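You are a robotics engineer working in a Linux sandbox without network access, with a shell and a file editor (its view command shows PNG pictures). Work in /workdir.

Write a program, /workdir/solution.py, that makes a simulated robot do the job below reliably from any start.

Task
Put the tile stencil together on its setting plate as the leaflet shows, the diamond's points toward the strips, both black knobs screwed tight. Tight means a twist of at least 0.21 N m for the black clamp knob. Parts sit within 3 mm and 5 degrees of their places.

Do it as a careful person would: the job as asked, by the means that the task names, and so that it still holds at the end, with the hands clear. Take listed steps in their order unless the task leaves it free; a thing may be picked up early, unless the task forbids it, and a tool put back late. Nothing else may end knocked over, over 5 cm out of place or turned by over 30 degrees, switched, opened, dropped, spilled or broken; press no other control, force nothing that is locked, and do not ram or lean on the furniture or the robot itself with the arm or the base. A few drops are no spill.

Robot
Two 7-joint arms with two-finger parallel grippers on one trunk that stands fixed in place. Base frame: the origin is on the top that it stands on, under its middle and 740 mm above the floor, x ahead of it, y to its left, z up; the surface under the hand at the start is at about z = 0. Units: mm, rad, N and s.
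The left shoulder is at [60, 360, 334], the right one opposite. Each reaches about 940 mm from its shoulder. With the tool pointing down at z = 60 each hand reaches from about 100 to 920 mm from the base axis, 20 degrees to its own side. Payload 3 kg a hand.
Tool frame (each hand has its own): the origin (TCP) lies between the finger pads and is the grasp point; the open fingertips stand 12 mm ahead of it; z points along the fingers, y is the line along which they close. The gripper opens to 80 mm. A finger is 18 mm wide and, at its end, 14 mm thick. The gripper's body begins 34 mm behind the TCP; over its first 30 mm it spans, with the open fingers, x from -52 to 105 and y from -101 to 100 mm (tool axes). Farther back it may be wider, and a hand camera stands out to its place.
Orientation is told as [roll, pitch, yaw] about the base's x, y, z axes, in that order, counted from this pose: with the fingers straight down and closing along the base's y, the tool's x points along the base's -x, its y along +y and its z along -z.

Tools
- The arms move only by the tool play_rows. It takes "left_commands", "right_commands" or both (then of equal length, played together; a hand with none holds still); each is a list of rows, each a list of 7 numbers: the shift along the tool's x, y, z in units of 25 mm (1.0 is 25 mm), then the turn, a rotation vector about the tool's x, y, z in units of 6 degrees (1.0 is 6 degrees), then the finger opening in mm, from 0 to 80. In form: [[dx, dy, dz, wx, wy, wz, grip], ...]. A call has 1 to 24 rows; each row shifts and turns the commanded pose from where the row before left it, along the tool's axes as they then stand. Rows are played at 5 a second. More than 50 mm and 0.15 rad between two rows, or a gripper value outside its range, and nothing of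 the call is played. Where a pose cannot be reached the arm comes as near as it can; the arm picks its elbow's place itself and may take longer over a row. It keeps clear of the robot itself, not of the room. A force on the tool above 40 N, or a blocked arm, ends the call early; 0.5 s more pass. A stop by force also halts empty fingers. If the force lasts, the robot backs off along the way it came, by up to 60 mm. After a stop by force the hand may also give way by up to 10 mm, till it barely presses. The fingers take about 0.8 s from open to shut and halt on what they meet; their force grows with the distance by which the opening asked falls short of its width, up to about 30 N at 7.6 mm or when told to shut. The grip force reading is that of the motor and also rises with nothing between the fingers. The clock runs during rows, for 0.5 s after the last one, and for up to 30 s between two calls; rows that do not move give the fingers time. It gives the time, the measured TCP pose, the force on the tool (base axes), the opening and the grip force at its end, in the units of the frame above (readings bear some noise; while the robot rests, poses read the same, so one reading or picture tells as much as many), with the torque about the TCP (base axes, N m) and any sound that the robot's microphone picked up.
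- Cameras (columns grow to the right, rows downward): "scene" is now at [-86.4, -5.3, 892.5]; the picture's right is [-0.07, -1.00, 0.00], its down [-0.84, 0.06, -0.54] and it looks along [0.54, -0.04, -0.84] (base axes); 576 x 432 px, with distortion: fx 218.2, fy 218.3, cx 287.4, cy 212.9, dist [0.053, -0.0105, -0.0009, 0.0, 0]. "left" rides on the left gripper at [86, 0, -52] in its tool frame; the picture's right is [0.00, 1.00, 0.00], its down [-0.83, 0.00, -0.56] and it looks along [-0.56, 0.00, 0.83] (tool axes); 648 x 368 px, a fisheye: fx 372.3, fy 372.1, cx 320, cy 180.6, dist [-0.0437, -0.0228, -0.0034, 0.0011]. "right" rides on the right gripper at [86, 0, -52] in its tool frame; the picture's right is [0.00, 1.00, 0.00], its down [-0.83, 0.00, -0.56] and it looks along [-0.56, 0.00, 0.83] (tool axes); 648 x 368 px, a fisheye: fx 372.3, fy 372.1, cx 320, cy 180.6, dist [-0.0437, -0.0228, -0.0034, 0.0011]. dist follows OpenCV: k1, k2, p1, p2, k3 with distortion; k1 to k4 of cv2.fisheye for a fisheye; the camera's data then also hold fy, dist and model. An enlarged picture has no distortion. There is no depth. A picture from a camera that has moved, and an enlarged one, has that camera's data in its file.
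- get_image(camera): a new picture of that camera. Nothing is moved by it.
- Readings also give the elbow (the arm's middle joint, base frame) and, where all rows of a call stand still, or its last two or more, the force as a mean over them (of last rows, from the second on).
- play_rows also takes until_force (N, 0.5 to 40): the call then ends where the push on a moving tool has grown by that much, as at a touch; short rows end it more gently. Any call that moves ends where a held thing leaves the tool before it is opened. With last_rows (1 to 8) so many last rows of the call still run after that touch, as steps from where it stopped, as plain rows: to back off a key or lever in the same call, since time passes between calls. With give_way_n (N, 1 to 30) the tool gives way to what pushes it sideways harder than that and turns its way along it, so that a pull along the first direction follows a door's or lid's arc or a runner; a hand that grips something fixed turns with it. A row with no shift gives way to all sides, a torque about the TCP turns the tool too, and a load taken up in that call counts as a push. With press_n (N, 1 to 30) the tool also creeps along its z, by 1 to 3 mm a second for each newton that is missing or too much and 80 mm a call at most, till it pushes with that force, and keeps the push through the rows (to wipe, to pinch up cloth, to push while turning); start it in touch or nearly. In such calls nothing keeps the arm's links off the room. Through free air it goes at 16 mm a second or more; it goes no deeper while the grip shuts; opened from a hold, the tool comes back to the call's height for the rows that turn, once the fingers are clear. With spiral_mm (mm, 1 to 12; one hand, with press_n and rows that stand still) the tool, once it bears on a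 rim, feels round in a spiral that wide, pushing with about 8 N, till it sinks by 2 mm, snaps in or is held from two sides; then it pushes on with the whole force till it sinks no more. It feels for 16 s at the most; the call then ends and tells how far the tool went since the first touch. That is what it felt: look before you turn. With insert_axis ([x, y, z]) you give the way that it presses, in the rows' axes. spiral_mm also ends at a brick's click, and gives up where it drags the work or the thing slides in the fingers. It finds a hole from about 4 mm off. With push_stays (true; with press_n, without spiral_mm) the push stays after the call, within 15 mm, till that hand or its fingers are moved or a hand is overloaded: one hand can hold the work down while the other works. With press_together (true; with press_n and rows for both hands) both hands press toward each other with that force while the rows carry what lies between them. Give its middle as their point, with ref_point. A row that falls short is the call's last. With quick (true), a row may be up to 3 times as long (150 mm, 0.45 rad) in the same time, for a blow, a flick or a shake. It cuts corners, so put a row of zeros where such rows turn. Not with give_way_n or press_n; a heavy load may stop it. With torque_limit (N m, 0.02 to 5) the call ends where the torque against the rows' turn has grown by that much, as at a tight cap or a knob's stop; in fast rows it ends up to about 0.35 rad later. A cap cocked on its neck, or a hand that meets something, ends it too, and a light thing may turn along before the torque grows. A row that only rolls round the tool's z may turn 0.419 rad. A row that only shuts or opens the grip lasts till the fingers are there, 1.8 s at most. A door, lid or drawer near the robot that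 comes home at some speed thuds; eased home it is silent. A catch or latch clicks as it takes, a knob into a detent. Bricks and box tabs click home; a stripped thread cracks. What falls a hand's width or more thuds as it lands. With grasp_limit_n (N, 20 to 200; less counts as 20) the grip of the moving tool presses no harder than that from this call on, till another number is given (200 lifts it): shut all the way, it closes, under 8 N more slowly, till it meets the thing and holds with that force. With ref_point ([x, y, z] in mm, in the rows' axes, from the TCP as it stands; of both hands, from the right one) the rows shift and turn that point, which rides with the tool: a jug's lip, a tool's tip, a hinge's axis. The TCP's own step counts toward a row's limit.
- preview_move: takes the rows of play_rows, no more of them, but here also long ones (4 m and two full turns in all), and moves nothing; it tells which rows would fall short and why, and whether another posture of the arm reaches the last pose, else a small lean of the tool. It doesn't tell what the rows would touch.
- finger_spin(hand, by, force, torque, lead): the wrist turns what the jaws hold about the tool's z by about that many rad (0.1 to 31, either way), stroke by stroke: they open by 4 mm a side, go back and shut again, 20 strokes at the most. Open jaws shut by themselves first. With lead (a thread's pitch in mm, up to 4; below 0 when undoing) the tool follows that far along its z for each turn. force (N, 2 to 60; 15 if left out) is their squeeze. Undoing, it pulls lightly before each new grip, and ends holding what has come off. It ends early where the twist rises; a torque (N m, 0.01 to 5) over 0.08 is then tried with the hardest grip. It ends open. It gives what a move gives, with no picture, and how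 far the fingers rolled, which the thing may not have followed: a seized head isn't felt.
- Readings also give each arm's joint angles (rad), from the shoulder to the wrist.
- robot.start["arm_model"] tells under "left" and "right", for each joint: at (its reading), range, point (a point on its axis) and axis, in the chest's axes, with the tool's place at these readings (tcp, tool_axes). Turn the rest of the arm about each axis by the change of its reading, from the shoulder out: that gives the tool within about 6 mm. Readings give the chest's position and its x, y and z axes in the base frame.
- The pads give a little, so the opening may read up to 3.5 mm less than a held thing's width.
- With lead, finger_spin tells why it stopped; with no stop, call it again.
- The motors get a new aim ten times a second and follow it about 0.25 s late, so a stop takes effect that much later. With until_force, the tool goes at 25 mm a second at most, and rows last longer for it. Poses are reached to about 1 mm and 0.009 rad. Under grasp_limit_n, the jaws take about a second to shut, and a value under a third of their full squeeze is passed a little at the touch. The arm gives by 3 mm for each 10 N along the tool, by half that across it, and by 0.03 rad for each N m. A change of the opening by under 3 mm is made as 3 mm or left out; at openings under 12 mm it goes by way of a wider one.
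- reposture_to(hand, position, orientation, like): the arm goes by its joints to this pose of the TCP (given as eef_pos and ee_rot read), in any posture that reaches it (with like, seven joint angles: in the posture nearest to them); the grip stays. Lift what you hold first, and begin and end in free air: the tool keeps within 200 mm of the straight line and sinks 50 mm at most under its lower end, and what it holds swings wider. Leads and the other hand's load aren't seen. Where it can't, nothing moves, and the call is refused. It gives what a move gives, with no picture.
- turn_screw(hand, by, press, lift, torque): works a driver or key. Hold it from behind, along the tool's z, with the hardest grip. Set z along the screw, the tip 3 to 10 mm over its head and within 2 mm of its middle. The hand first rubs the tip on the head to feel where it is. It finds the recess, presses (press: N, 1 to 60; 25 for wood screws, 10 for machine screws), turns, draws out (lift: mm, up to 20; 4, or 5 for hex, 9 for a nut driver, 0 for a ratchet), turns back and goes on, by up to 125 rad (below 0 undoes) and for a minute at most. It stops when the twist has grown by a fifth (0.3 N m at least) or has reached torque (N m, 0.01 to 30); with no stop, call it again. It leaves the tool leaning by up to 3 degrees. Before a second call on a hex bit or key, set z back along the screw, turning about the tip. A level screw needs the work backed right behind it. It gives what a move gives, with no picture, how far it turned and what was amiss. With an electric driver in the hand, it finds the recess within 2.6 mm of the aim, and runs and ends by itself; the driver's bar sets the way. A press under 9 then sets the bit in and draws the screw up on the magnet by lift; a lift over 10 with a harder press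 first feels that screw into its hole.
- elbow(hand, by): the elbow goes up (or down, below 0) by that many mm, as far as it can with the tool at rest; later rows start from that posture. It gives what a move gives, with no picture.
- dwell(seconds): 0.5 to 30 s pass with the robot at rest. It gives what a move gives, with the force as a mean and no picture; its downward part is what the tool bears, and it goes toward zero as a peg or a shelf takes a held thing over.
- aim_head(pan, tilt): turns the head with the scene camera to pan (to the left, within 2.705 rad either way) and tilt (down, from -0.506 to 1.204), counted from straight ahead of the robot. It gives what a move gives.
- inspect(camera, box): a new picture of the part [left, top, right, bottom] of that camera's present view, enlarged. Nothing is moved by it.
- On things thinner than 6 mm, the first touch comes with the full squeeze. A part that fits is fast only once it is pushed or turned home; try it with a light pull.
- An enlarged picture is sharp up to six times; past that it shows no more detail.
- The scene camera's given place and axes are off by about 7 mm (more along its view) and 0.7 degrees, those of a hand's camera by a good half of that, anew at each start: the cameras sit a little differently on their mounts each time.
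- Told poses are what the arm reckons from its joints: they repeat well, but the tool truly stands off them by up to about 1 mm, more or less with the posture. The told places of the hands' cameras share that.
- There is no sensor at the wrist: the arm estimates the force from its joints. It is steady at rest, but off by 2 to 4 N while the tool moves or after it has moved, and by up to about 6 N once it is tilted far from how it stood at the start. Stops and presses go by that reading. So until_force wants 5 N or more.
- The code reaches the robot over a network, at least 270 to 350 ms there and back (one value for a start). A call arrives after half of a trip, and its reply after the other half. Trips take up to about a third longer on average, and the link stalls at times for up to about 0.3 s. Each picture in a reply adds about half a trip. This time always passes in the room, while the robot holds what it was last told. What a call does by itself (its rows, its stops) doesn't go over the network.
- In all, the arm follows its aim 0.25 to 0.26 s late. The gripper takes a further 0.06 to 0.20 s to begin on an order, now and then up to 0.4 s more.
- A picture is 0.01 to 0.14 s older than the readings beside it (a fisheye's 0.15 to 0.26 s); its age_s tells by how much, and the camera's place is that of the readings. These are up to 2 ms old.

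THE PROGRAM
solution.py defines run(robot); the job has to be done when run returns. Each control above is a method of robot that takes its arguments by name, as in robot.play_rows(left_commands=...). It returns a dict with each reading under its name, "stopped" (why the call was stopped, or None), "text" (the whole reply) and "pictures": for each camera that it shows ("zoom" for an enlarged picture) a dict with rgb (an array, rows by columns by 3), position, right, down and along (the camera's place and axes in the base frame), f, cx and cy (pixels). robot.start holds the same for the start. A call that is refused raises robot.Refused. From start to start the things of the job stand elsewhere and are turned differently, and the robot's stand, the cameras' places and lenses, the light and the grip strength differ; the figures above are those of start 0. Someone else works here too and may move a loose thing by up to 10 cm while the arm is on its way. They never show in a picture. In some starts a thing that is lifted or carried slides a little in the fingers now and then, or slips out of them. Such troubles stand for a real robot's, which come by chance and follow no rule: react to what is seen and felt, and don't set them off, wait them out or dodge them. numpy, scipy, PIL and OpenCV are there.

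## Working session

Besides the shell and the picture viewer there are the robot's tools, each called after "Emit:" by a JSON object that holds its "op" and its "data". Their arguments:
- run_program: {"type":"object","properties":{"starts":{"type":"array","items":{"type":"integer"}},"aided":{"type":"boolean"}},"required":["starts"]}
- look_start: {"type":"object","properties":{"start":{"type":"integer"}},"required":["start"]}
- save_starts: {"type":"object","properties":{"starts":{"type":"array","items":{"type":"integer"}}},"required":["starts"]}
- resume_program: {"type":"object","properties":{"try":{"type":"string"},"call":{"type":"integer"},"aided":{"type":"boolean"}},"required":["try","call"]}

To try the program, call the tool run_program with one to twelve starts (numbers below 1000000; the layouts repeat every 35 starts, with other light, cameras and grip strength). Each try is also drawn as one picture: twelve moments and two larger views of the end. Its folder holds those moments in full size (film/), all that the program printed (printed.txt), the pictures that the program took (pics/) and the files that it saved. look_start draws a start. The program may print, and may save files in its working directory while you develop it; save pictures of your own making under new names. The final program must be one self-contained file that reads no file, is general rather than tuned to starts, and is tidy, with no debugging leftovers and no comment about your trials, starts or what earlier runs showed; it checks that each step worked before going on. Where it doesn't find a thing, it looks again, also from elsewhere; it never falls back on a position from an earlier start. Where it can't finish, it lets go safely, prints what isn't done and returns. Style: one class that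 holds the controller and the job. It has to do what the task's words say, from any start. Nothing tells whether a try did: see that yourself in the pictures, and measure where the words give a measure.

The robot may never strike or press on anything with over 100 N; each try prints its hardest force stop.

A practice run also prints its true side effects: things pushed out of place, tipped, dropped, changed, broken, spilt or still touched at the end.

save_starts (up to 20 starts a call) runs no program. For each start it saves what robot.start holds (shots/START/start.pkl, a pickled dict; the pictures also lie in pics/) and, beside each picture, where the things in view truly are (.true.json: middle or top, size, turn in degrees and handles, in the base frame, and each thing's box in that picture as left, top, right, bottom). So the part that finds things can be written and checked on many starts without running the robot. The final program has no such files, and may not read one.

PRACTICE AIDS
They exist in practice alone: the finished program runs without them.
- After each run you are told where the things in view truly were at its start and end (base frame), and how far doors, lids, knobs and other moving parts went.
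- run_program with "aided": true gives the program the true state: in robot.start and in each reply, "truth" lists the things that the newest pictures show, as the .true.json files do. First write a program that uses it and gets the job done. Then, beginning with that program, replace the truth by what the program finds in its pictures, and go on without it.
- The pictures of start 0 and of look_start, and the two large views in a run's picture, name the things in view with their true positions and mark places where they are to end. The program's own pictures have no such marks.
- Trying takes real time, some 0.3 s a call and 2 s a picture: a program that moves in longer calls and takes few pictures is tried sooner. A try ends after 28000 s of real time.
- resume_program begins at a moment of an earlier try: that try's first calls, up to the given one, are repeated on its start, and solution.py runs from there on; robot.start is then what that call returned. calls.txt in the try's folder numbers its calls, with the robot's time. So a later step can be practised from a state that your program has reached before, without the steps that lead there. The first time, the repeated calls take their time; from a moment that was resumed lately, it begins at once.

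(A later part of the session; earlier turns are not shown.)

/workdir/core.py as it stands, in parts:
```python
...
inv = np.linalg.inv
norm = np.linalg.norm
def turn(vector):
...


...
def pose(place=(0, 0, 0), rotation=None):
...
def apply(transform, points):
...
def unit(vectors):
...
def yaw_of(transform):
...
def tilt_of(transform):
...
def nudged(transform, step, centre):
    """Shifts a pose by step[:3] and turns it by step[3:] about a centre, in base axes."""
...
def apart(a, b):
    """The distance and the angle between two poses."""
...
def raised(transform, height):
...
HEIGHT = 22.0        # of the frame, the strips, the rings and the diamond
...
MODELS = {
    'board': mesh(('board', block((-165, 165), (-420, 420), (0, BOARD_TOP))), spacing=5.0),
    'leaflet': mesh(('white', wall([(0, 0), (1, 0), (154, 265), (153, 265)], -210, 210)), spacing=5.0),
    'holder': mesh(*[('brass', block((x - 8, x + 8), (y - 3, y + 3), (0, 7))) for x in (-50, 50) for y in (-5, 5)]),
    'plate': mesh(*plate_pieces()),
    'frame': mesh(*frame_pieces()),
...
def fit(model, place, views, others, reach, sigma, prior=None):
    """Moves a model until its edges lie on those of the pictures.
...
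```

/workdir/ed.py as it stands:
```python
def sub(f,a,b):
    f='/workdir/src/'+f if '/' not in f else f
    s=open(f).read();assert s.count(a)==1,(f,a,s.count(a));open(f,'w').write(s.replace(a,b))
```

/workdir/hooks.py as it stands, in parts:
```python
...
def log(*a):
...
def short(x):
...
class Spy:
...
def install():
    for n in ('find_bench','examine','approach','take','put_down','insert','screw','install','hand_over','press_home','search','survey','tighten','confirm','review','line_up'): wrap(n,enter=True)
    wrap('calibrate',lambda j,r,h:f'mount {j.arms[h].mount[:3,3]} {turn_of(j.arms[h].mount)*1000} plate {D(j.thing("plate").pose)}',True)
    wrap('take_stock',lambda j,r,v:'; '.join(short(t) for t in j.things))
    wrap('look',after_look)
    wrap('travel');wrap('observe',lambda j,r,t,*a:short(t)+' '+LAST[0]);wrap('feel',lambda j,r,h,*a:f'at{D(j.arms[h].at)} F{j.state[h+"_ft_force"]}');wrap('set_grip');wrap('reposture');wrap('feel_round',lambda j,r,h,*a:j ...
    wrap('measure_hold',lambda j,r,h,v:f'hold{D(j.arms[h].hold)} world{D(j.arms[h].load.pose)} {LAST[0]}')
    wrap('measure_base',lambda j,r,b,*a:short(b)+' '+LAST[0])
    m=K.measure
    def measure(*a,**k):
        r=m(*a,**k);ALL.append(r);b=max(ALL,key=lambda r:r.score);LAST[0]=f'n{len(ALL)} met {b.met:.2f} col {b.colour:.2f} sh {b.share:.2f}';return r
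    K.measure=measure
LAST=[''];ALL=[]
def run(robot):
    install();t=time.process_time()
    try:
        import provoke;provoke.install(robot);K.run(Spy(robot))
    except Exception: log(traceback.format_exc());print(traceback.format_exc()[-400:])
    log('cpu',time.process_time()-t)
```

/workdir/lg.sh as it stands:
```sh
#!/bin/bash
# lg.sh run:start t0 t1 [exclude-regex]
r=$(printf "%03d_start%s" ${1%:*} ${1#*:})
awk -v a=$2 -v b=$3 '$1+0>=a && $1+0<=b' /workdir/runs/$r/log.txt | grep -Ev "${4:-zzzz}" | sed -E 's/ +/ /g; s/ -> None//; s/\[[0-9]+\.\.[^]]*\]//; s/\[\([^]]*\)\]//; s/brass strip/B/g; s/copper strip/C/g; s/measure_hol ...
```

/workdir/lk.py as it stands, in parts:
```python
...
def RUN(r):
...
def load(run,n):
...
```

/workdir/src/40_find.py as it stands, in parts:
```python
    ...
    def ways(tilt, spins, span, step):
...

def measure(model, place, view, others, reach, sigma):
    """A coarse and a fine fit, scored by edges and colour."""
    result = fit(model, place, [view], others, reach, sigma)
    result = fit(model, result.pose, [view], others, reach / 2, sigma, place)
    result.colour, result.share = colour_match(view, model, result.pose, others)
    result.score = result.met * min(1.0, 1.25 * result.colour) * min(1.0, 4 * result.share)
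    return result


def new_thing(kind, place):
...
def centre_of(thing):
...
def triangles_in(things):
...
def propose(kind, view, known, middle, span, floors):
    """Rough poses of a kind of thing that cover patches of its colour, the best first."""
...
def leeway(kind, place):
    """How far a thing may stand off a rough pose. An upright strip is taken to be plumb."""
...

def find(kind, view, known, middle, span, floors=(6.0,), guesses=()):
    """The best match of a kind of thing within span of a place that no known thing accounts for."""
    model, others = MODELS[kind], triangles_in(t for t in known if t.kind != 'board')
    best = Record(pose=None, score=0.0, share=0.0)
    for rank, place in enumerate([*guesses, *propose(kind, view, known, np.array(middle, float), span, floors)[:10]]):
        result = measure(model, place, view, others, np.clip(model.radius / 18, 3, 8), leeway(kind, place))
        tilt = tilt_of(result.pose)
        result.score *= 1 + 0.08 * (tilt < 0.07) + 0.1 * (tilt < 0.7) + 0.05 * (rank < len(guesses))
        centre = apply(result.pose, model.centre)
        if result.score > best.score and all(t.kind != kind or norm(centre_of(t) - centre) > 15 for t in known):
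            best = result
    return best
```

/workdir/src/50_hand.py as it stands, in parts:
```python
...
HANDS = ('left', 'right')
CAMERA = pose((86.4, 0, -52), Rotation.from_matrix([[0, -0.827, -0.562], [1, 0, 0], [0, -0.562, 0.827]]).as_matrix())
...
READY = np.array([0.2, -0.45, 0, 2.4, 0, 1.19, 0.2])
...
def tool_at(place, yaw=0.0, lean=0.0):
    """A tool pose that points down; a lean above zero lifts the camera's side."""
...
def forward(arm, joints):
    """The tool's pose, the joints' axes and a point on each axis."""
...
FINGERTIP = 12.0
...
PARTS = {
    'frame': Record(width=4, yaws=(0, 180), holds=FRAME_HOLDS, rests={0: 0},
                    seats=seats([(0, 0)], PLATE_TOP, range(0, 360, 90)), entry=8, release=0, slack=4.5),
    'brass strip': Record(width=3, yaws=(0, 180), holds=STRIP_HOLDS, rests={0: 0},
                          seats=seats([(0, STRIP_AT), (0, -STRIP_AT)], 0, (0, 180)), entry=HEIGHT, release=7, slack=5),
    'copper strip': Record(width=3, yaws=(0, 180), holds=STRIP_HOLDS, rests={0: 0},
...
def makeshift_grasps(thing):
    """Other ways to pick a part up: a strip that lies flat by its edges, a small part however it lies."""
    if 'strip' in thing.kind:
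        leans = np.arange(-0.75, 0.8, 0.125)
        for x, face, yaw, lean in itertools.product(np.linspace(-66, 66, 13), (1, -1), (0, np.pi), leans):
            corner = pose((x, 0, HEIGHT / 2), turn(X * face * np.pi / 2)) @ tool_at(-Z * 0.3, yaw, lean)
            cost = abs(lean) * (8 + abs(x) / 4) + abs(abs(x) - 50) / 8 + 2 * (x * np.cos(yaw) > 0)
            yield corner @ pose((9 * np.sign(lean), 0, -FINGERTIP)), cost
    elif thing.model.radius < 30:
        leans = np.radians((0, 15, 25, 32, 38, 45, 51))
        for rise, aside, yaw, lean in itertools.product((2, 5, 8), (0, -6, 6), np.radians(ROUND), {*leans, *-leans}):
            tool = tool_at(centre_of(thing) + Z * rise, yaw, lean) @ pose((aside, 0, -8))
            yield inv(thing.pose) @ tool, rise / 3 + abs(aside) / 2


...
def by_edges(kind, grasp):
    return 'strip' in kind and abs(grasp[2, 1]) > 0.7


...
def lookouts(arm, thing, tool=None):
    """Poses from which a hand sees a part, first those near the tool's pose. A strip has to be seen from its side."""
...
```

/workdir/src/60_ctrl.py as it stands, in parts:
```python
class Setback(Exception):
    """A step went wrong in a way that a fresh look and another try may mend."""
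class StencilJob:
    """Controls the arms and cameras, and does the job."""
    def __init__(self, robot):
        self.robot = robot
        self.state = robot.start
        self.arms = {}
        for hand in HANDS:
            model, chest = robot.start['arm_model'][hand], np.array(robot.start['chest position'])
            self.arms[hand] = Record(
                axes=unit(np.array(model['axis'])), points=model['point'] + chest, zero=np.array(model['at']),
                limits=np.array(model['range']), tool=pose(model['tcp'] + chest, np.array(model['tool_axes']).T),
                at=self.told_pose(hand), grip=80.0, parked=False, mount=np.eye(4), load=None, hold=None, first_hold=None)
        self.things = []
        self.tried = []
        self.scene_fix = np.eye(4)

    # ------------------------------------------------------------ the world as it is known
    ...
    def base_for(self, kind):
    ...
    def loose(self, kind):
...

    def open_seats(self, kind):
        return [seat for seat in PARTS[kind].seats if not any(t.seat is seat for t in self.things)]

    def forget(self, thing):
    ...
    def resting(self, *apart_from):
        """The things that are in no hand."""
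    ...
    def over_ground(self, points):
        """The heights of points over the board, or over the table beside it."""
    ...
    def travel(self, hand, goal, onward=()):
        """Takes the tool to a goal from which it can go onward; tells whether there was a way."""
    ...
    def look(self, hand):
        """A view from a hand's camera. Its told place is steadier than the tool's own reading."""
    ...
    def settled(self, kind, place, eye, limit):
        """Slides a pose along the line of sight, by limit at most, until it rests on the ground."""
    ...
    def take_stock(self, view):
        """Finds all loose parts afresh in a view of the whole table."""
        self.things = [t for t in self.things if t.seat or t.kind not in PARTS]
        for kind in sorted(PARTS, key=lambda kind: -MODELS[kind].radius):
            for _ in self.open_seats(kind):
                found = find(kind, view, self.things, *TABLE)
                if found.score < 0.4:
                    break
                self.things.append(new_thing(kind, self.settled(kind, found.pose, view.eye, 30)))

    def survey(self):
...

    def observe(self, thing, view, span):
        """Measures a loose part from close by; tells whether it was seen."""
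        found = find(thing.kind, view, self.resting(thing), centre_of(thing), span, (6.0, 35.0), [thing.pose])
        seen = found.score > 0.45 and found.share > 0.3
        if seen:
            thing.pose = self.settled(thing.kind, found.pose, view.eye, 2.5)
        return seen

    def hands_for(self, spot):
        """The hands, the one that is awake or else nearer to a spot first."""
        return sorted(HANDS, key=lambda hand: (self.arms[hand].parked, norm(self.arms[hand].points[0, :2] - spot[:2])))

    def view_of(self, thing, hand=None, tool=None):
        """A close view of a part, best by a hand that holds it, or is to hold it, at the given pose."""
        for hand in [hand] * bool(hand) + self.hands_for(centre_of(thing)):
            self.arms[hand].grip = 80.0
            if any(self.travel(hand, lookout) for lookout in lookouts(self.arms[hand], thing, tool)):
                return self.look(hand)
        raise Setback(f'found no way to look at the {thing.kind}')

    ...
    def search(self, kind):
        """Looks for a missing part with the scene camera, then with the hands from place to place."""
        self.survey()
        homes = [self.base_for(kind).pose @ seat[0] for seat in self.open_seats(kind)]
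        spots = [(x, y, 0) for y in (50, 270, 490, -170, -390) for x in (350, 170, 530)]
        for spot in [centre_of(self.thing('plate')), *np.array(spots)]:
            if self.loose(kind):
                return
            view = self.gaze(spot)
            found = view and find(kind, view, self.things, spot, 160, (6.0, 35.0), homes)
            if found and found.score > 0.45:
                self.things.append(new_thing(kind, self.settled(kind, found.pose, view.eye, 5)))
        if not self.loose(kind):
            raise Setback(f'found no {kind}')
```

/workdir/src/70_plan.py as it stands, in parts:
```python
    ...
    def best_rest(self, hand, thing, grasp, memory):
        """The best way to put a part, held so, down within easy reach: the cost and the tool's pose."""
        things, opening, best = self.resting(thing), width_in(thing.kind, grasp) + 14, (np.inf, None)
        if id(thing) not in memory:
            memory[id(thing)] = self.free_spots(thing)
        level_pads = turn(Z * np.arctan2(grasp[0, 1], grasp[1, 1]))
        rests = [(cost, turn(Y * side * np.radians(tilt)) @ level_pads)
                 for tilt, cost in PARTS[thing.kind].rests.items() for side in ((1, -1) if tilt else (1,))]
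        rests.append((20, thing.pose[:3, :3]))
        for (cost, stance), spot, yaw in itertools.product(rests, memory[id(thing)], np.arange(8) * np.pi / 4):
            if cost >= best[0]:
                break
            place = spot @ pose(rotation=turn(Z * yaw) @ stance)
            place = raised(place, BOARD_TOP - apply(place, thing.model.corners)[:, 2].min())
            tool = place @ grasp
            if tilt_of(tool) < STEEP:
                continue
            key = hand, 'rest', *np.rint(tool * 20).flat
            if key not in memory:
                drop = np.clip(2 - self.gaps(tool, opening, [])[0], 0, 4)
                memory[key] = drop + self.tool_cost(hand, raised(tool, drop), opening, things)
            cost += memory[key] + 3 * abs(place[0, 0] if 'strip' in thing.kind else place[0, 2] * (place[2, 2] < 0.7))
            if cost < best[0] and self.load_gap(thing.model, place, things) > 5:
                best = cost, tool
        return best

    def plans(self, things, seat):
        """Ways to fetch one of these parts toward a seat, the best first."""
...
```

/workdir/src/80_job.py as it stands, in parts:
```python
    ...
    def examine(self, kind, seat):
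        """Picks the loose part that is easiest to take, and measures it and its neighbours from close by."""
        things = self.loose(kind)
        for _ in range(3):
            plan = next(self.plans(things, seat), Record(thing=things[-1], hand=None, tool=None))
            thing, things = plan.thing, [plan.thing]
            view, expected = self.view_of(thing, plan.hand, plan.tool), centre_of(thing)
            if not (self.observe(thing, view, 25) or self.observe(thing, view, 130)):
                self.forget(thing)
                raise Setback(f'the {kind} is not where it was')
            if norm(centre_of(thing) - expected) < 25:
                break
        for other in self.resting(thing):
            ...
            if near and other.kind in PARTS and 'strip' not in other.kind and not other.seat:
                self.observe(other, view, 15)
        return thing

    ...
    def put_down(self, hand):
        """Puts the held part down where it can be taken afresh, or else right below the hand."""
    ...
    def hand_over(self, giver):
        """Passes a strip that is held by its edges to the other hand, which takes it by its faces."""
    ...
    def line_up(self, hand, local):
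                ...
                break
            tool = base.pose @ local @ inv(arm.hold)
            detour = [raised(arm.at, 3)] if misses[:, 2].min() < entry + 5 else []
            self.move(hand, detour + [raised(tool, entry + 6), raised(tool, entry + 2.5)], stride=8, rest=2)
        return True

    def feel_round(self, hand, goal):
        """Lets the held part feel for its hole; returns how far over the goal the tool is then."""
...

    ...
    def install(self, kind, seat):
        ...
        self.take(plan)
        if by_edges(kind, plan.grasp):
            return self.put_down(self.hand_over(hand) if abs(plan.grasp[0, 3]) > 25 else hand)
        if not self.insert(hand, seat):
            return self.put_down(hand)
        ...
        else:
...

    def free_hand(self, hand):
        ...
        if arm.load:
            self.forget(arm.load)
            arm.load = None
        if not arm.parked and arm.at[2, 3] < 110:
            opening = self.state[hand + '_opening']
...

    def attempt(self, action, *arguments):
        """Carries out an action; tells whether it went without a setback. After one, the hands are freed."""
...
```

```bash
cd /workdir; export OMP_NUM_THREADS=1 OPENBLAS_NUM_THREADS=1; W=175 ./lg.sh 16:36 345 505 "travel|take_stock|reposture|line_up|set_grip| examine B $" | head -48
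```

```text
 356.4 look right -> view34 call 165 q[ 0.74 0.89 0.35 1.24 -0.3 1.06 -0.6 ] F[-1.3, -1.9, 1.6] 
 356.4 observe B(406.6,289.9,12.2 y-81.3 t0.2) view34 25 -> False B(406.6,289.9,12.2 y-81.3 t0.2) n11 met 0.38 col 0.85 sh 0.97 
 356.4 observe B(406.6,289.9,12.2 y-81.3 t0.2) view34 130 -> False B(406.6,289.9,12.2 y-81.3 t0.2) n11 met 0.39 col 0.81 sh 0.79 
 356.4 examine RAISED Setback('the B is not where it was')
 356.4 install RAISED Setback('the B is not where it was')
 356.4 install B 
 356.4 search B
 356.4 survey 
 369.8 examine B 
 392.5 look left -> view35 call 176 q[ 0.3 -0.04 -0.23 2.69 -0.03 0.5 -1.33] F[0.0, -2.1, -0.2] 
 392.5 observe B(407.2,286.6,12.0 y-81.3 t0.0) view35 25 -> True B(400.4,286.7,35.4 y86.0 t0.4) n11 met 0.52 col 0.94 sh 0.96 
 392.5 observe handle(477.5,416.5,12.0 y-89.8 t0.3) view35 15 -> True handle(477.5,415.3,12.5 y-90.0 t0.5) n11 met 0.85 col 0.96 sh 0.37 
 392.5 = examine -> B(400.4,286.7,35.4 y86.0 t0.4) [1.7s]
 392.5 approach B(400.4,286.7,35.4 y86.0 t0.4) 
 396.7 = approach -> plan[left B(400.4,286.7,35.4 y86.0 t0.4) tool(400.7,290.8,56.9 y86.0 t179.6) grasp(4.0,-0.0,21.5 y-0.0 t180.0)] 
 396.7 take plan[left B(400.4,286.7,35.4 y86.0 t0.4) tool(400.7,290.8,56.9 y86.0 t179.6) grasp(4.0,-0.0,21.5 y-0.0 t180.0)]
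 400.4 feel left (400.7,290.8,56.9 y86.0 t179.6) -> 1.10 at(400.7,290.8,56.9 y86.0 t179.6) F[1.7, -1.1, 1.1] 
 402.3 look left -> view36 call 182 q[ 0.34 0.15 -0.1 2.86 0.18 0.13 -1.57] F[1.5, -1.2, 1.6] 
 402.3 gauge_strip left hold(-3.9,-0.3,21.8 y0.1 t179.8) n1 met 0.30 col 0.84 sh 0.55 
 405.4 look left -> view37 call 184 q[ 0.36 -0.06 -0.17 2.89 -0.01 0.31 -1.44] F[0.8, -0.9, -1.6] 
 405.4 mh view37 hold(-3.7,-0.4,21.8 y0.0 t179.7) world(400.1,287.2,84.2 y86.0 t0.4) n1 met 0.32 col 0.84 sh 0.55 
 405.4 insert left 
 408.4 look left -> view38 call 187 q[ 0.55 0.1 0.03 2.79 0.02 0.25 -1.01] F[3.4, -1.2, -0.1] 
 408.4 mh view38 hold(-4.8,-0.5,21.8 y0.1 t179.7) world(375.4,149.3,61.0 y89.9 t0.3) n1 met 0.38 col 0.74 sh 0.55 
 408.4 mb view38 -> True frame(352.4,150.4,18.7 y90.3 t0.1) n1 met 0.70 col 0.88 sh 0.67 
 410.9 look left -> view39 call 189 q[ 0.56 0.17 0.01 2.77 -0.01 0.2 -0.98] F[1.2, -2.8, -0.5] 
 410.9 mh view39 hold(-3.8,-0.4,21.8 y0.0 t179.8) world(377.2,151.0,42.9 y90.5 t0.2) n1 met 0.34 col 0.72 sh 0.55 
 410.9 mb view39 -> True frame(352.6,150.1,18.6 y90.3 t0.1) n1 met 0.69 col 0.89 sh 0.60 
 413.4 look left -> view40 call 191 q[ 0.55 0.17 0.03 2.78 0.02 0.2 -1. ] F[2.5, -1.1, -1.1] 
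 413.4 mh view40 hold(-4.8,-0.4,21.8 y0.1 t179.7) world(375.9,149.3,43.3 y90.5 t0.3) n1 met 0.38 col 0.70 sh 0.55 
 413.4 mb view40 -> True frame(352.3,150.1,18.8 y90.3 t0.1) n1 met 0.69 col 0.89 sh 0.61 
 415.9 look left -> view41 call 193 q[ 0.56 0.16 0.01 2.77 -0.01 0.2 -0.99] F[1.2, -1.1, -0.8] 
 415.9 mh view41 hold(-4.3,-0.4,21.8 y0.1 t179.7) world(376.8,151.1,43.5 y90.1 t0.1) n1 met 0.34 col 0.73 sh 0.55 
 415.9 mb view41 -> True frame(352.6,150.3,18.5 y90.3 t0.1) n1 met 0.69 col 0.88 sh 0.61 
 415.9 # 194 play_rows stopped in row 4 (left hand): the force on the tool changed by as much as was asked; the commanded pose now li | 
 418.1 feel left (377.1,154.8,40.2 y90.4 t179.7) -> 19.17 at(378.1,153.9,59.3 y90.2 t179.8) F[1.4, -0.6, -2.0] 
 421.8 look left -> view42 call 198 q[ 0.61 0.1 -0.04 2.79 0.02 0.25 -1.01] F[2.2, -2.9, -1.5] 
 421.8 mh view42 hold(-4.5,-0.4,21.8 y0.1 t179.7) world(375.4,151.1,59.6 y90.1 t0.1) n1 met 0.41 col 0.76 sh 0.55 
 421.8 mb view42 -> True frame(352.6,150.3,18.6 y90.5 t0.1) n1 met 0.69 col 0.88 sh 0.67 
 424.3 look left -> view43 call 200 q[ 0.6 0.16 -0.01 2.78 0.06 0.2 -1.03] F[2.9, -0.4, 0.1] 
 424.3 mh view43 hold(-4.5,-0.4,21.8 y0.0 t179.8) world(375.8,151.0,43.2 y90.7 t0.4) n1 met 0.37 col 0.79 sh 0.55 
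 424.3 mb view43 -> True frame(352.6,150.6,18.6 y90.5 t0.1) n1 met 0.67 col 0.88 sh 0.61 
 426.7 look left -> view44 call 202 q[ 0.61 0.17 -0.03 2.77 0.03 0.2 -1.01] F[1.1, -0.5, -0.7] 
 426.7 mh view44 hold(-4.5,-0.4,21.8 y0.1 t179.8) world(377.0,151.0,42.9 y90.7 t0.1) n1 met 0.40 col 0.78 sh 0.55 
 426.7 mb view44 -> True frame(352.6,150.6,18.6 y90.5 t0.1) n1 met 0.68 col 0.88 sh 0.60 
 429.1 look left -> view45 call 204 q[ 0.59 0.16 -0.01 2.78 0.06 0.2 -1.03] F[0.1, -0.5, -0.8] 
 429.1 mh view45 hold(-4.5,-0.4,21.8 y0.1 t179.8) world(377.0,150.8,43.5 y90.6 t0.3) n1 met 0.40 col 0.77 sh 0.55 
 429.1 mb view45 -> True frame(352.6,150.6,18.6 y90.5 t0.1) n1 met 0.69 col 0.87 sh 0.61 
```

```bash
cd /workdir; export OMP_NUM_THREADS=1 OPENBLAS_NUM_THREADS=1; python3 lk.py 16:36 a 2 1 34 35o 37 40o; python3 - <<'E'
from lk import *
d=load('16:36',35)
for t in d.truth:
    if 'brass strip' in t['name']: print(t)
E
grep -n "feel_round" runs/016_start36/log.txt | cut -c1-400
```

```text
{'name': 'brass strip', 'centre': [329.0, 149.0, 29.0], 'size': [150.0, 3.0, 22.0], 'yaw': 90.0, 'tilt': 0, 'foot_top_z': [18.0, 40.0]}
{'name': 'brass strip', 'centre': [398.0, 280.0, 38.0], 'size': [150.0, 3.0, 22.0], 'yaw': -90.0, 'tilt': 13, 'foot_top_z': [11.0, 66.0]}
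241: 449.3      feel_round left (377.0,155.4,40.4 y90.6 t179.7) -> 11.73  
256: 478.2      feel_round left (376.9,154.8,40.2 y90.5 t179.7) -> 11.33  
275: 498.7      feel_round left (376.9,156.1,40.5 y90.4 t179.7) -> 10.61  
```

View /workdir/v/a.png

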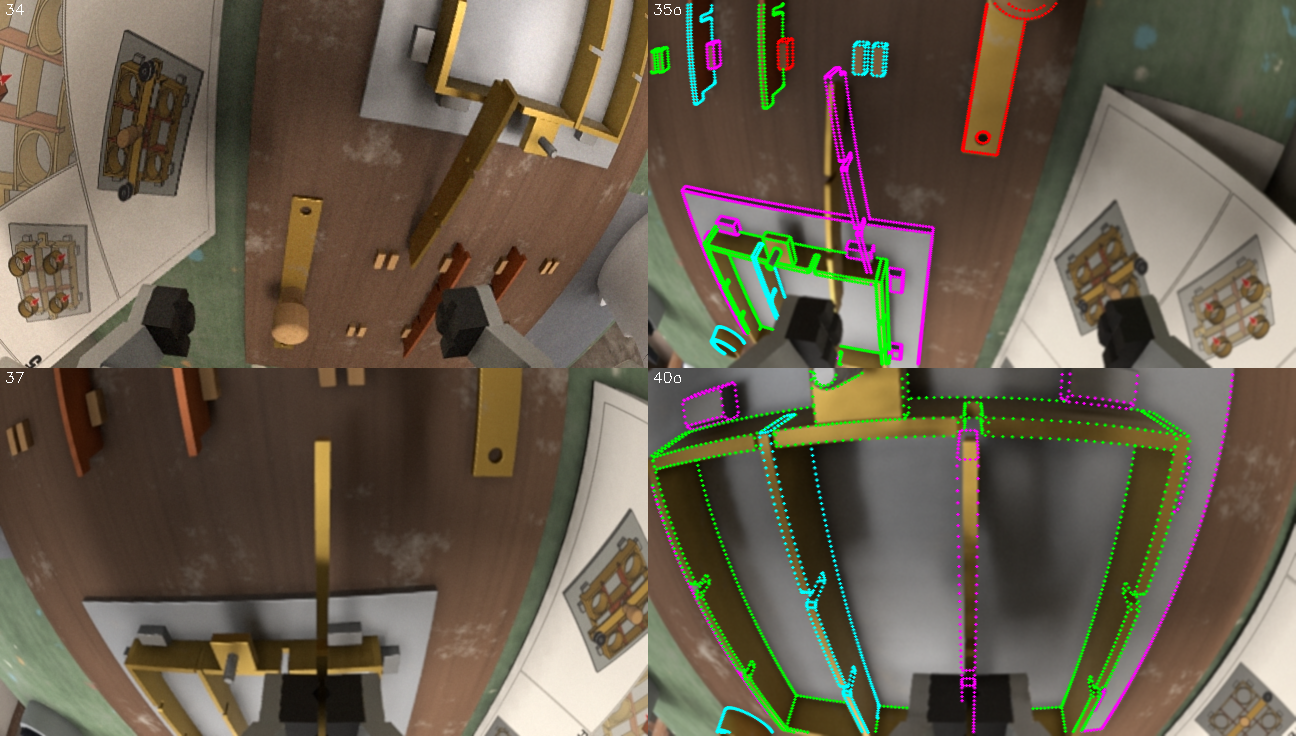

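```bash
cd /workdir; python3 - <<'E'
from ed import sub
s=open('src/50_hand.py').read()
a=s.index("    if 'strip' in thing.kind:\n        leans = np.arange(-0.75");b=s.index("    elif thing.model.radius < 30:")
s=s[:a]+'''    if 'strip' in thing.kind:
        foot = centre_of(thing) - Z * (np.abs(thing.pose[2, 1:3]) @ (1.5, HEIGHT / 2))
        leans = np.arange(-0.75, 0.8, 0.125)
        for x, rise, yaw, lean in itertools.product(np.linspace(-66, 66, 13), (1.2, -2, 4), (0, np.pi), leans):
            corner = tool_at(foot + x * thing.pose[:3, 0] + Z * rise, yaw_of(thing.pose) + yaw, lean)
            cost = abs(lean) * (8 + abs(x) / 4) + abs(abs(x) - 50) / 8 + 2 * (x * np.cos(yaw) > 0) + 2 * rise
            if foot[2] + rise < centre_of(thing)[2] + 0.5:
                yield inv(thing.pose) @ corner @ pose((9 * np.sign(lean), 0, -FINGERTIP)), cost
'''+s[b:]
s=s.replace('a strip that lies flat by its edges, a small part however it lies','a strip by pinching it low down, a small part however it lies')
open('src/50_hand.py','w').write(s)
sub('50_hand.py','''    return 'strip' in kind and abs(grasp[2, 1]) > 0.7
''','''    return 'strip' in kind and abs(grasp[1, 1]) < 0.99
''')
sub('70_plan.py','''        rests = [(cost, turn(Y * side''','''        if 'strip' in thing.kind:
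            up = unit(-grasp[:3, 2] * (0, 1, 1))
            level_pads = np.array([X, np.cross(up, X), up])
        rests = [(cost, turn(Y * side''')
# matches / find
sub('40_find.py','''def measure(model, place, view, others, reach, sigma):
    """A coarse and a fine fit, scored by edges and colour."""
''','''def measure(model, place, view, others, reach, sigma):
    """A coarse and a fine fit, scored by edges and colour."""
''')
s=open('src/40_find.py').read()
a=s.index("def find(")
s=s[:a]+'''def matches(kind, view, known, middle, span, floors=(6.0,), guesses=()):
    """The matches of a kind of thing within span of a place that no known thing accounts for, the best first."""
    model, others = MODELS[kind], triangles_in(t for t in known if t.kind != 'board')
    results = [Record(pose=None, score=0.0, share=0.0)]
    for rank, place in enumerate([*guesses, *propose(kind, view, known, np.array(middle, float), span, floors)[:10]]):
        result = measure(model, place, view, others, np.clip(model.radius / 18, 3, 8), leeway(kind, place))
        tilt = tilt_of(result.pose)
        result.score *= 1 + 0.08 * (tilt < 0.07) + 0.1 * (tilt < 0.7) + 0.05 * (rank < len(guesses))
        centre = apply(result.pose, model.centre)
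        if all(t.kind != kind or norm(centre_of(t) - centre) > 15 for t in known):
            results.append(result)
    return sorted(results, key=lambda result: -result.score)


def find(*arguments, **options):
    return matches(*arguments, **options)[0]


def measure_twice(model, places, views, others):
    """The pose that fits two views best, starting from rough ones that are tipped in several ways."""
    best = Record(pose=None, score=0.0)
    tips = [np.zeros(3), *(side * tip for side in (1, -1) for tip in (0.25 * Y, 0.35 * X, 0.8 * X, 1.3 * X))]
    for place, tip in itertools.product(places, tips):
        place = nudged(place, np.r_[0, 0, 0, turn(Z * yaw_of(place)) @ tip], apply(place, model.centre))
        for reach in (10, 4):
            place = fit(model, place, views, others, reach, (15, 15, 15, 0.3, 0.3, 0.3)).pose
        score = np.mean([measure(model, place, view, others, 2, (1, 1, 1, 0.01, 0.01, 0.01)).score for view in views])
        if score > best.score:
            best = Record(pose=place, score=score)
    return best
'''
open('src/40_find.py','w').write(s)
s=open('src/60_ctrl.py').read()
a=s.index("    def observe(");b=s.index("    def hands_for(")
s=s[:a]+'''    def sightings(self, thing, view, span):
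        return matches(thing.kind, view, self.resting(thing), centre_of(thing), span, (6.0, 35.0), [thing.pose])

    def observe(self, thing, view):
        """Measures a part afresh if a view happens to show it well."""
        found = self.sightings(thing, view, 15)[0]
        if found.score > 0.5 and found.share > 0.3:
            thing.pose = self.settled(thing.kind, found.pose, view.eye, 2.5)

    def locate(self, thing, view):
        """Measures a loose part from close by, and from a second side too if it is seen badly or lies askew."""
        found = self.sightings(thing, view, 25)
        if found[0].score < 0.55:
            found = self.sightings(thing, view, 130)
        best = found[0]
        if best.score > 0.25:
            thing.pose = best.pose
            afloat = self.over_ground(apply(thing.pose, thing.model.edge)).min() > 3
            if best.score < 0.55 or best.share < 0.3 or afloat:
                second = self.view_of(thing, unlike=view)
                places = [f.pose for f in found[:2] + self.sightings(thing, second, 60)[:2] if f.score]
                others = triangles_in(t for t in self.resting(thing) if t.kind != 'board')
                best = measure_twice(thing.model, places, [view, second], others)
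        if best.score < 0.38:
            self.forget(thing)
            raise Setback(f'the {thing.kind} is not where it was')
        thing.pose = self.settled(thing.kind, best.pose, view.eye, 2.5)

'''+s[b:]
open('src/60_ctrl.py','w').write(s)
sub('60_ctrl.py','''    def view_of(self, thing, hand=None, tool=None):
        """A close view of a part, best by a hand that holds it, or is to hold it, at the given pose."""
        for hand in [hand] * bool(hand) + self.hands_for(centre_of(thing)):
            self.arms[hand].grip = 80.0
            if any(self.travel(hand, lookout) for lookout in lookouts(self.arms[hand], thing, tool)):
                return self.look(hand)
''','''    def view_of(self, thing, hand=None, tool=None, unlike=None):
        """A close view of a part, best by a hand that is to hold it at the given pose, or unlike an earlier view."""
        centre = centre_of(thing)
        for hand in [hand] * bool(hand) + self.hands_for(centre):
            self.arms[hand].grip = 80.0
            for lookout in lookouts(self.arms[hand], thing, tool):
                sight = unit(apply(lookout, CAMERA[:3, 3]) - centre)
                if (unlike is None or sight @ unit(unlike.eye - centre) < 0.8) and self.travel(hand, lookout):
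                    return self.look(hand)
''')
sub('60_ctrl.py','''        self.tried = []
''','''        self.tried = []
        self.fallen = None
''')
sub('60_ctrl.py','''        self.things = [t for t in self.things if t.seat or t.kind not in PARTS]
''','''        self.things, self.fallen = [t for t in self.things if t.seat or t.kind not in PARTS], None
''')
sub('60_ctrl.py','''            if found and found.score > 0.45:''','''            if found and found.score > 0.38:''')
sub('60_ctrl.py','''    def open_seats(self, kind):''','''    def on_plate(self, thing):
        return np.abs(apply(inv(self.thing('plate').pose), centre_of(thing))[:2]).max() < 105

    def open_seats(self, kind):''')
sub('80_job.py','''        things = self.loose(kind)
        for _ in range(3):
''','''        things = [t for t in self.loose(kind) if self.on_plate(t)] or self.loose(kind)
        for _ in range(3):
''')
sub('80_job.py','''            if not (self.observe(thing, view, 25) or self.observe(thing, view, 130)):
                self.forget(thing)
                raise Setback(f'the {kind} is not where it was')
''','''            self.locate(thing, view)
''')
sub('80_job.py','self.observe(other, view, 15)','self.observe(other, view)')
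sub('80_job.py','''        if not self.loose(kind):
            self.search(kind)
        thing = self.examine''','''        fallen, self.fallen = self.fallen, None
        if fallen and not self.attempt(lambda: self.locate(fallen, self.view_of(fallen))):
            self.survey()
        if not self.loose(kind):
            self.search(kind)
        thing = self.examine''')
sub('80_job.py','''        if by_edges(kind, plan.grasp):
            return self.put_down(self.hand_over(hand) if abs(plan.grasp[0, 3]) > 25 else hand)
''','''        if by_edges(kind, plan.grasp) and abs(plan.grasp[2, 1]) > 0.97 and abs(plan.grasp[0, 3]) > 25:
            return self.put_down(self.hand_over(hand))
''')
sub('80_job.py','''            self.forget(arm.load)
            arm.load = None
''','''            self.fallen, arm.load = arm.load, None
            place = arm.at @ arm.hold
            self.fallen.pose = raised(place, -self.over_ground(apply(place, self.fallen.model.corners)).min())
''')
sub('80_job.py','''            tool = base.pose @ local @ inv(arm.hold)
            if not self.travel(hand, raised(tool, part.entry + 20)''','''            tool = base.pose @ local @ inv(arm.hold)
            if thing.model.radius < 30 and not self.on_plate(thing):
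                self.skirt(hand, raised(tool, part.entry + 20))
            if not self.travel(hand, raised(tool, part.entry + 20)''')
sub('80_job.py','''    def feel_round(self''','''    def skirt(self, hand, goal):
        """Carries a small part round the frame to the side of its seat, so that it cannot fall into a wrong cell."""
        arm, frame = self.arms[hand], self.thing('frame').pose
        start, end = (complex(*(inv(frame) @ tool @ arm.hold)[:2, 3]) for tool in (arm.at, goal))
        corner = max((1 + 1j, 1 - 1j, -1 + 1j, -1 - 1j), key=lambda corner: (corner / start).real)
        sweep = np.angle((end if abs(end) > 20 else corner) / start)
        for bearing in np.linspace(sweep, 0, 1 + round(abs(sweep) / 0.8))[::-1]:
            spot = 140 * np.exp(1j * bearing) * start / abs(start) - end
            self.travel(hand, pose(frame[:3, :2] @ (spot.real, spot.imag)) @ goal)

    def feel_round(self''')
E
sed -i "s/wrap('observe',lambda j,r,t,\*a:short(t)+' '+LAST\[0\])/wrap('observe',lambda j,r,t,*a:short(t));wrap('sightings',lambda j,r,t,*a:short(r[0])+f' sh{r[0].share:.2f}');wrap('locate',lambda j,r,t,*a:short(t)+TW[0]+truth_of(j,t),True)/" hooks.py
python3 - <<'E'
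s=open('/workdir/hooks.py').read()
s=s.replace("    K.measure=measure\n","""    K.measure=measure
    m2=K.measure_twice
    def measure_twice(*a):
        r=m2(*a);log('measure_twice',short(r));return r
    K.measure_twice=measure_twice
NAME={'setting plate':'plate','stencil frame':'frame','brass ring':'ring','copper diamond':'diamond','stencil handle':'handle','black clamp knob':'knob'}
TW=['']
def truth_of(j,t):
    tr=[x for x in j.robot.truth or [] if NAME.get(x['name'],x['name'])==t.kind]
    if not tr: return ''
    x=min(tr,key=lambda x:norm(x['centre']-centre_of(t)));return f" TRUE err {norm(x['centre']-centre_of(t)):.1f} y{x['yaw']:.0f} t{x['tilt']}"
""")
open('/workdir/hooks.py','w').write(s)
E
./build.sh; cat > t15.py <<'E'
# replays a logged look: measure_twice on two looks / plans for a part
from lk import *
from hooks import short
def job(d):
    st=pickle.load(open('shots/0/start.pkl','rb'));j=StencilJob(Record(start=st))
    for k,p,pl in d.things:
        t=new_thing(k,p);j.things.append(t)
        if pl: t.seat=min(j.open_seats(k),key=lambda s:apart(j.base_for(k).pose@s[0],p)[0])
    for h in HANDS: j.arms[h].parked=True;j.arms[h].at=forward(j.arms[h],READY)[0];j.state[h+'_joint angles']=READY
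    return j
if __name__=='__main__':
    a,b=load('16:36',34),load('16:36',35);j=job(b);th=j.loose('brass strip')[0];t=time.time()
    pl=[f.pose for v in (a.view,b.view) for f in j.sightings(th,v,60)[:2]]
    r=measure_twice(th.model,pl,[a.view,b.view],triangles_in(t for t in j.resting(th) if t.kind!='board'));print(short(r),apply(r.pose,th.model.centre),time.time()-t)
    for run,kind in (('16:36','copper strip'),('16:39','brass strip'),('15:59','copper strip')):
        n=len(glob.glob(f'runs/{RUN(run)}/look*.pkl'));d=load(run,n);j=job(d)
        th=max(j.loose(kind),key=lambda t:tilt_of(t.pose));th.pose=j.settled(kind,j.sightings(th,d.view,25)[0].pose,d.view.eye,2.5);t=time.time()
        for p in itertools.islice(j.plans([th],j.open_seats(kind)[0]),3): print(short(p),round(time.time()-t,1))
E
OMP_NUM_THREADS=1 timeout 500 python3 t15.py
```

```text
score 0.65 (397.5,278.2,28.4 y90.1 t13.0) [397.54 280.71  39.09] 6.143158674240112
plan[right copper strip(294.3,428.7,20.6 y-89.6 t108.7) tool(284.1,395.6,25.5 y-89.6 t180.0) grasp(33.0,7.8,8.4 y-0.2 t71.3)] 3.1
plan[right copper strip(294.3,428.7,20.6 y-89.6 t108.7) tool(284.2,384.6,25.6 y-89.6 t180.0) grasp(44.0,7.8,8.4 y-0.2 t71.3)] 3.1
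plan[right copper strip(294.3,428.7,20.6 y-89.6 t108.7) tool(284.1,392.0,26.6 y-89.6 t172.8) grasp(36.6,8.8,8.0 y-7.0 t71.4)] 3.4
plan[right brass strip(402.5,378.8,21.4 y-85.5 t110.3) tool(396.5,323.2,25.2 y-85.5 t180.0) grasp(54.9,7.5,8.2 y0.4 t69.7)] 2.0
plan[left brass strip(402.5,378.8,21.4 y-85.5 t110.3) tool(396.5,323.2,25.2 y-85.5 t180.0) grasp(54.9,7.5,8.2 y0.4 t69.7)] 2.5
plan[right brass strip(402.5,378.8,21.4 y-85.5 t110.3) tool(397.3,312.2,25.1 y-85.5 t180.0) grasp(65.9,7.5,8.2 y0.4 t69.7)] 2.6
plan[right copper strip(319.3,415.3,13.8 y86.0 t89.5) tool(328.4,389.0,26.7 y-94.0 t172.8) grasp(-25.6,12.7,11.1 y-172.6 t90.5)] 3.4
plan[right copper strip(319.3,415.3,13.8 y86.0 t89.5) tool(328.7,392.6,25.6 y-94.0 t180.0) grasp(-22.1,11.6,11.1 y-179.7 t90.5)] 4.0
plan[right copper strip(319.3,415.3,13.8 y86.0 t89.5) tool(325.1,341.3,26.8 y-94.0 t172.8) grasp(-73.5,12.6,11.1 y173.1 t90.5)] 4.0
```

```bash
cd /workdir; echo '{"frame":0.35,"brass strip":0.3,"copper strip":0.3,"ring":0.25,"diamond":0.4,"handle":0.4,"knob":0.3,"rows":[5,42]}' > prov.json; cat > ev.sh <<'E'
#!/bin/bash
# ev.sh run:start  = events only
r=$(printf "%03d_start%s" ${1%:*} ${1#*:})
grep -E "PROVOKED|held thing left|= hand_over|RAISED|= locate.*(err [3-9]|err [1-9][0-9]| t[1-9][0-9]+$)|measure_twice|passed its limit|Traceback|Error|feel_round|press_home [lr]|tighten [lr]|REFUSED" /workdir/runs/$r/log.txt | grep -Ev "(travel|insert|install|line_up|examine|measure_hold) RAISED.*(left the tool)|(insert|install|line_up|examine|take) RAISED.*(seen in|not where)|install RAISED.*(no way|missed|met some|not go in|through)" | awk -v a=${2:-0} -v b=${3:-99999} '$1+0>=a && $1+0<=b' | sed -E 's/ +/ /g; s/brass strip/B/g; s/copper strip/C/g; s/RAISED Setback//; s/; the commanded.*//; s/\[[0-9.]+s\]//; s/play_rows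 stopped in//; s/(\.[0-9])([,) ])/\2/g' | cut -c1-${W:-110}
E
chmod +x ev.sh
```

```text
(no output)
```

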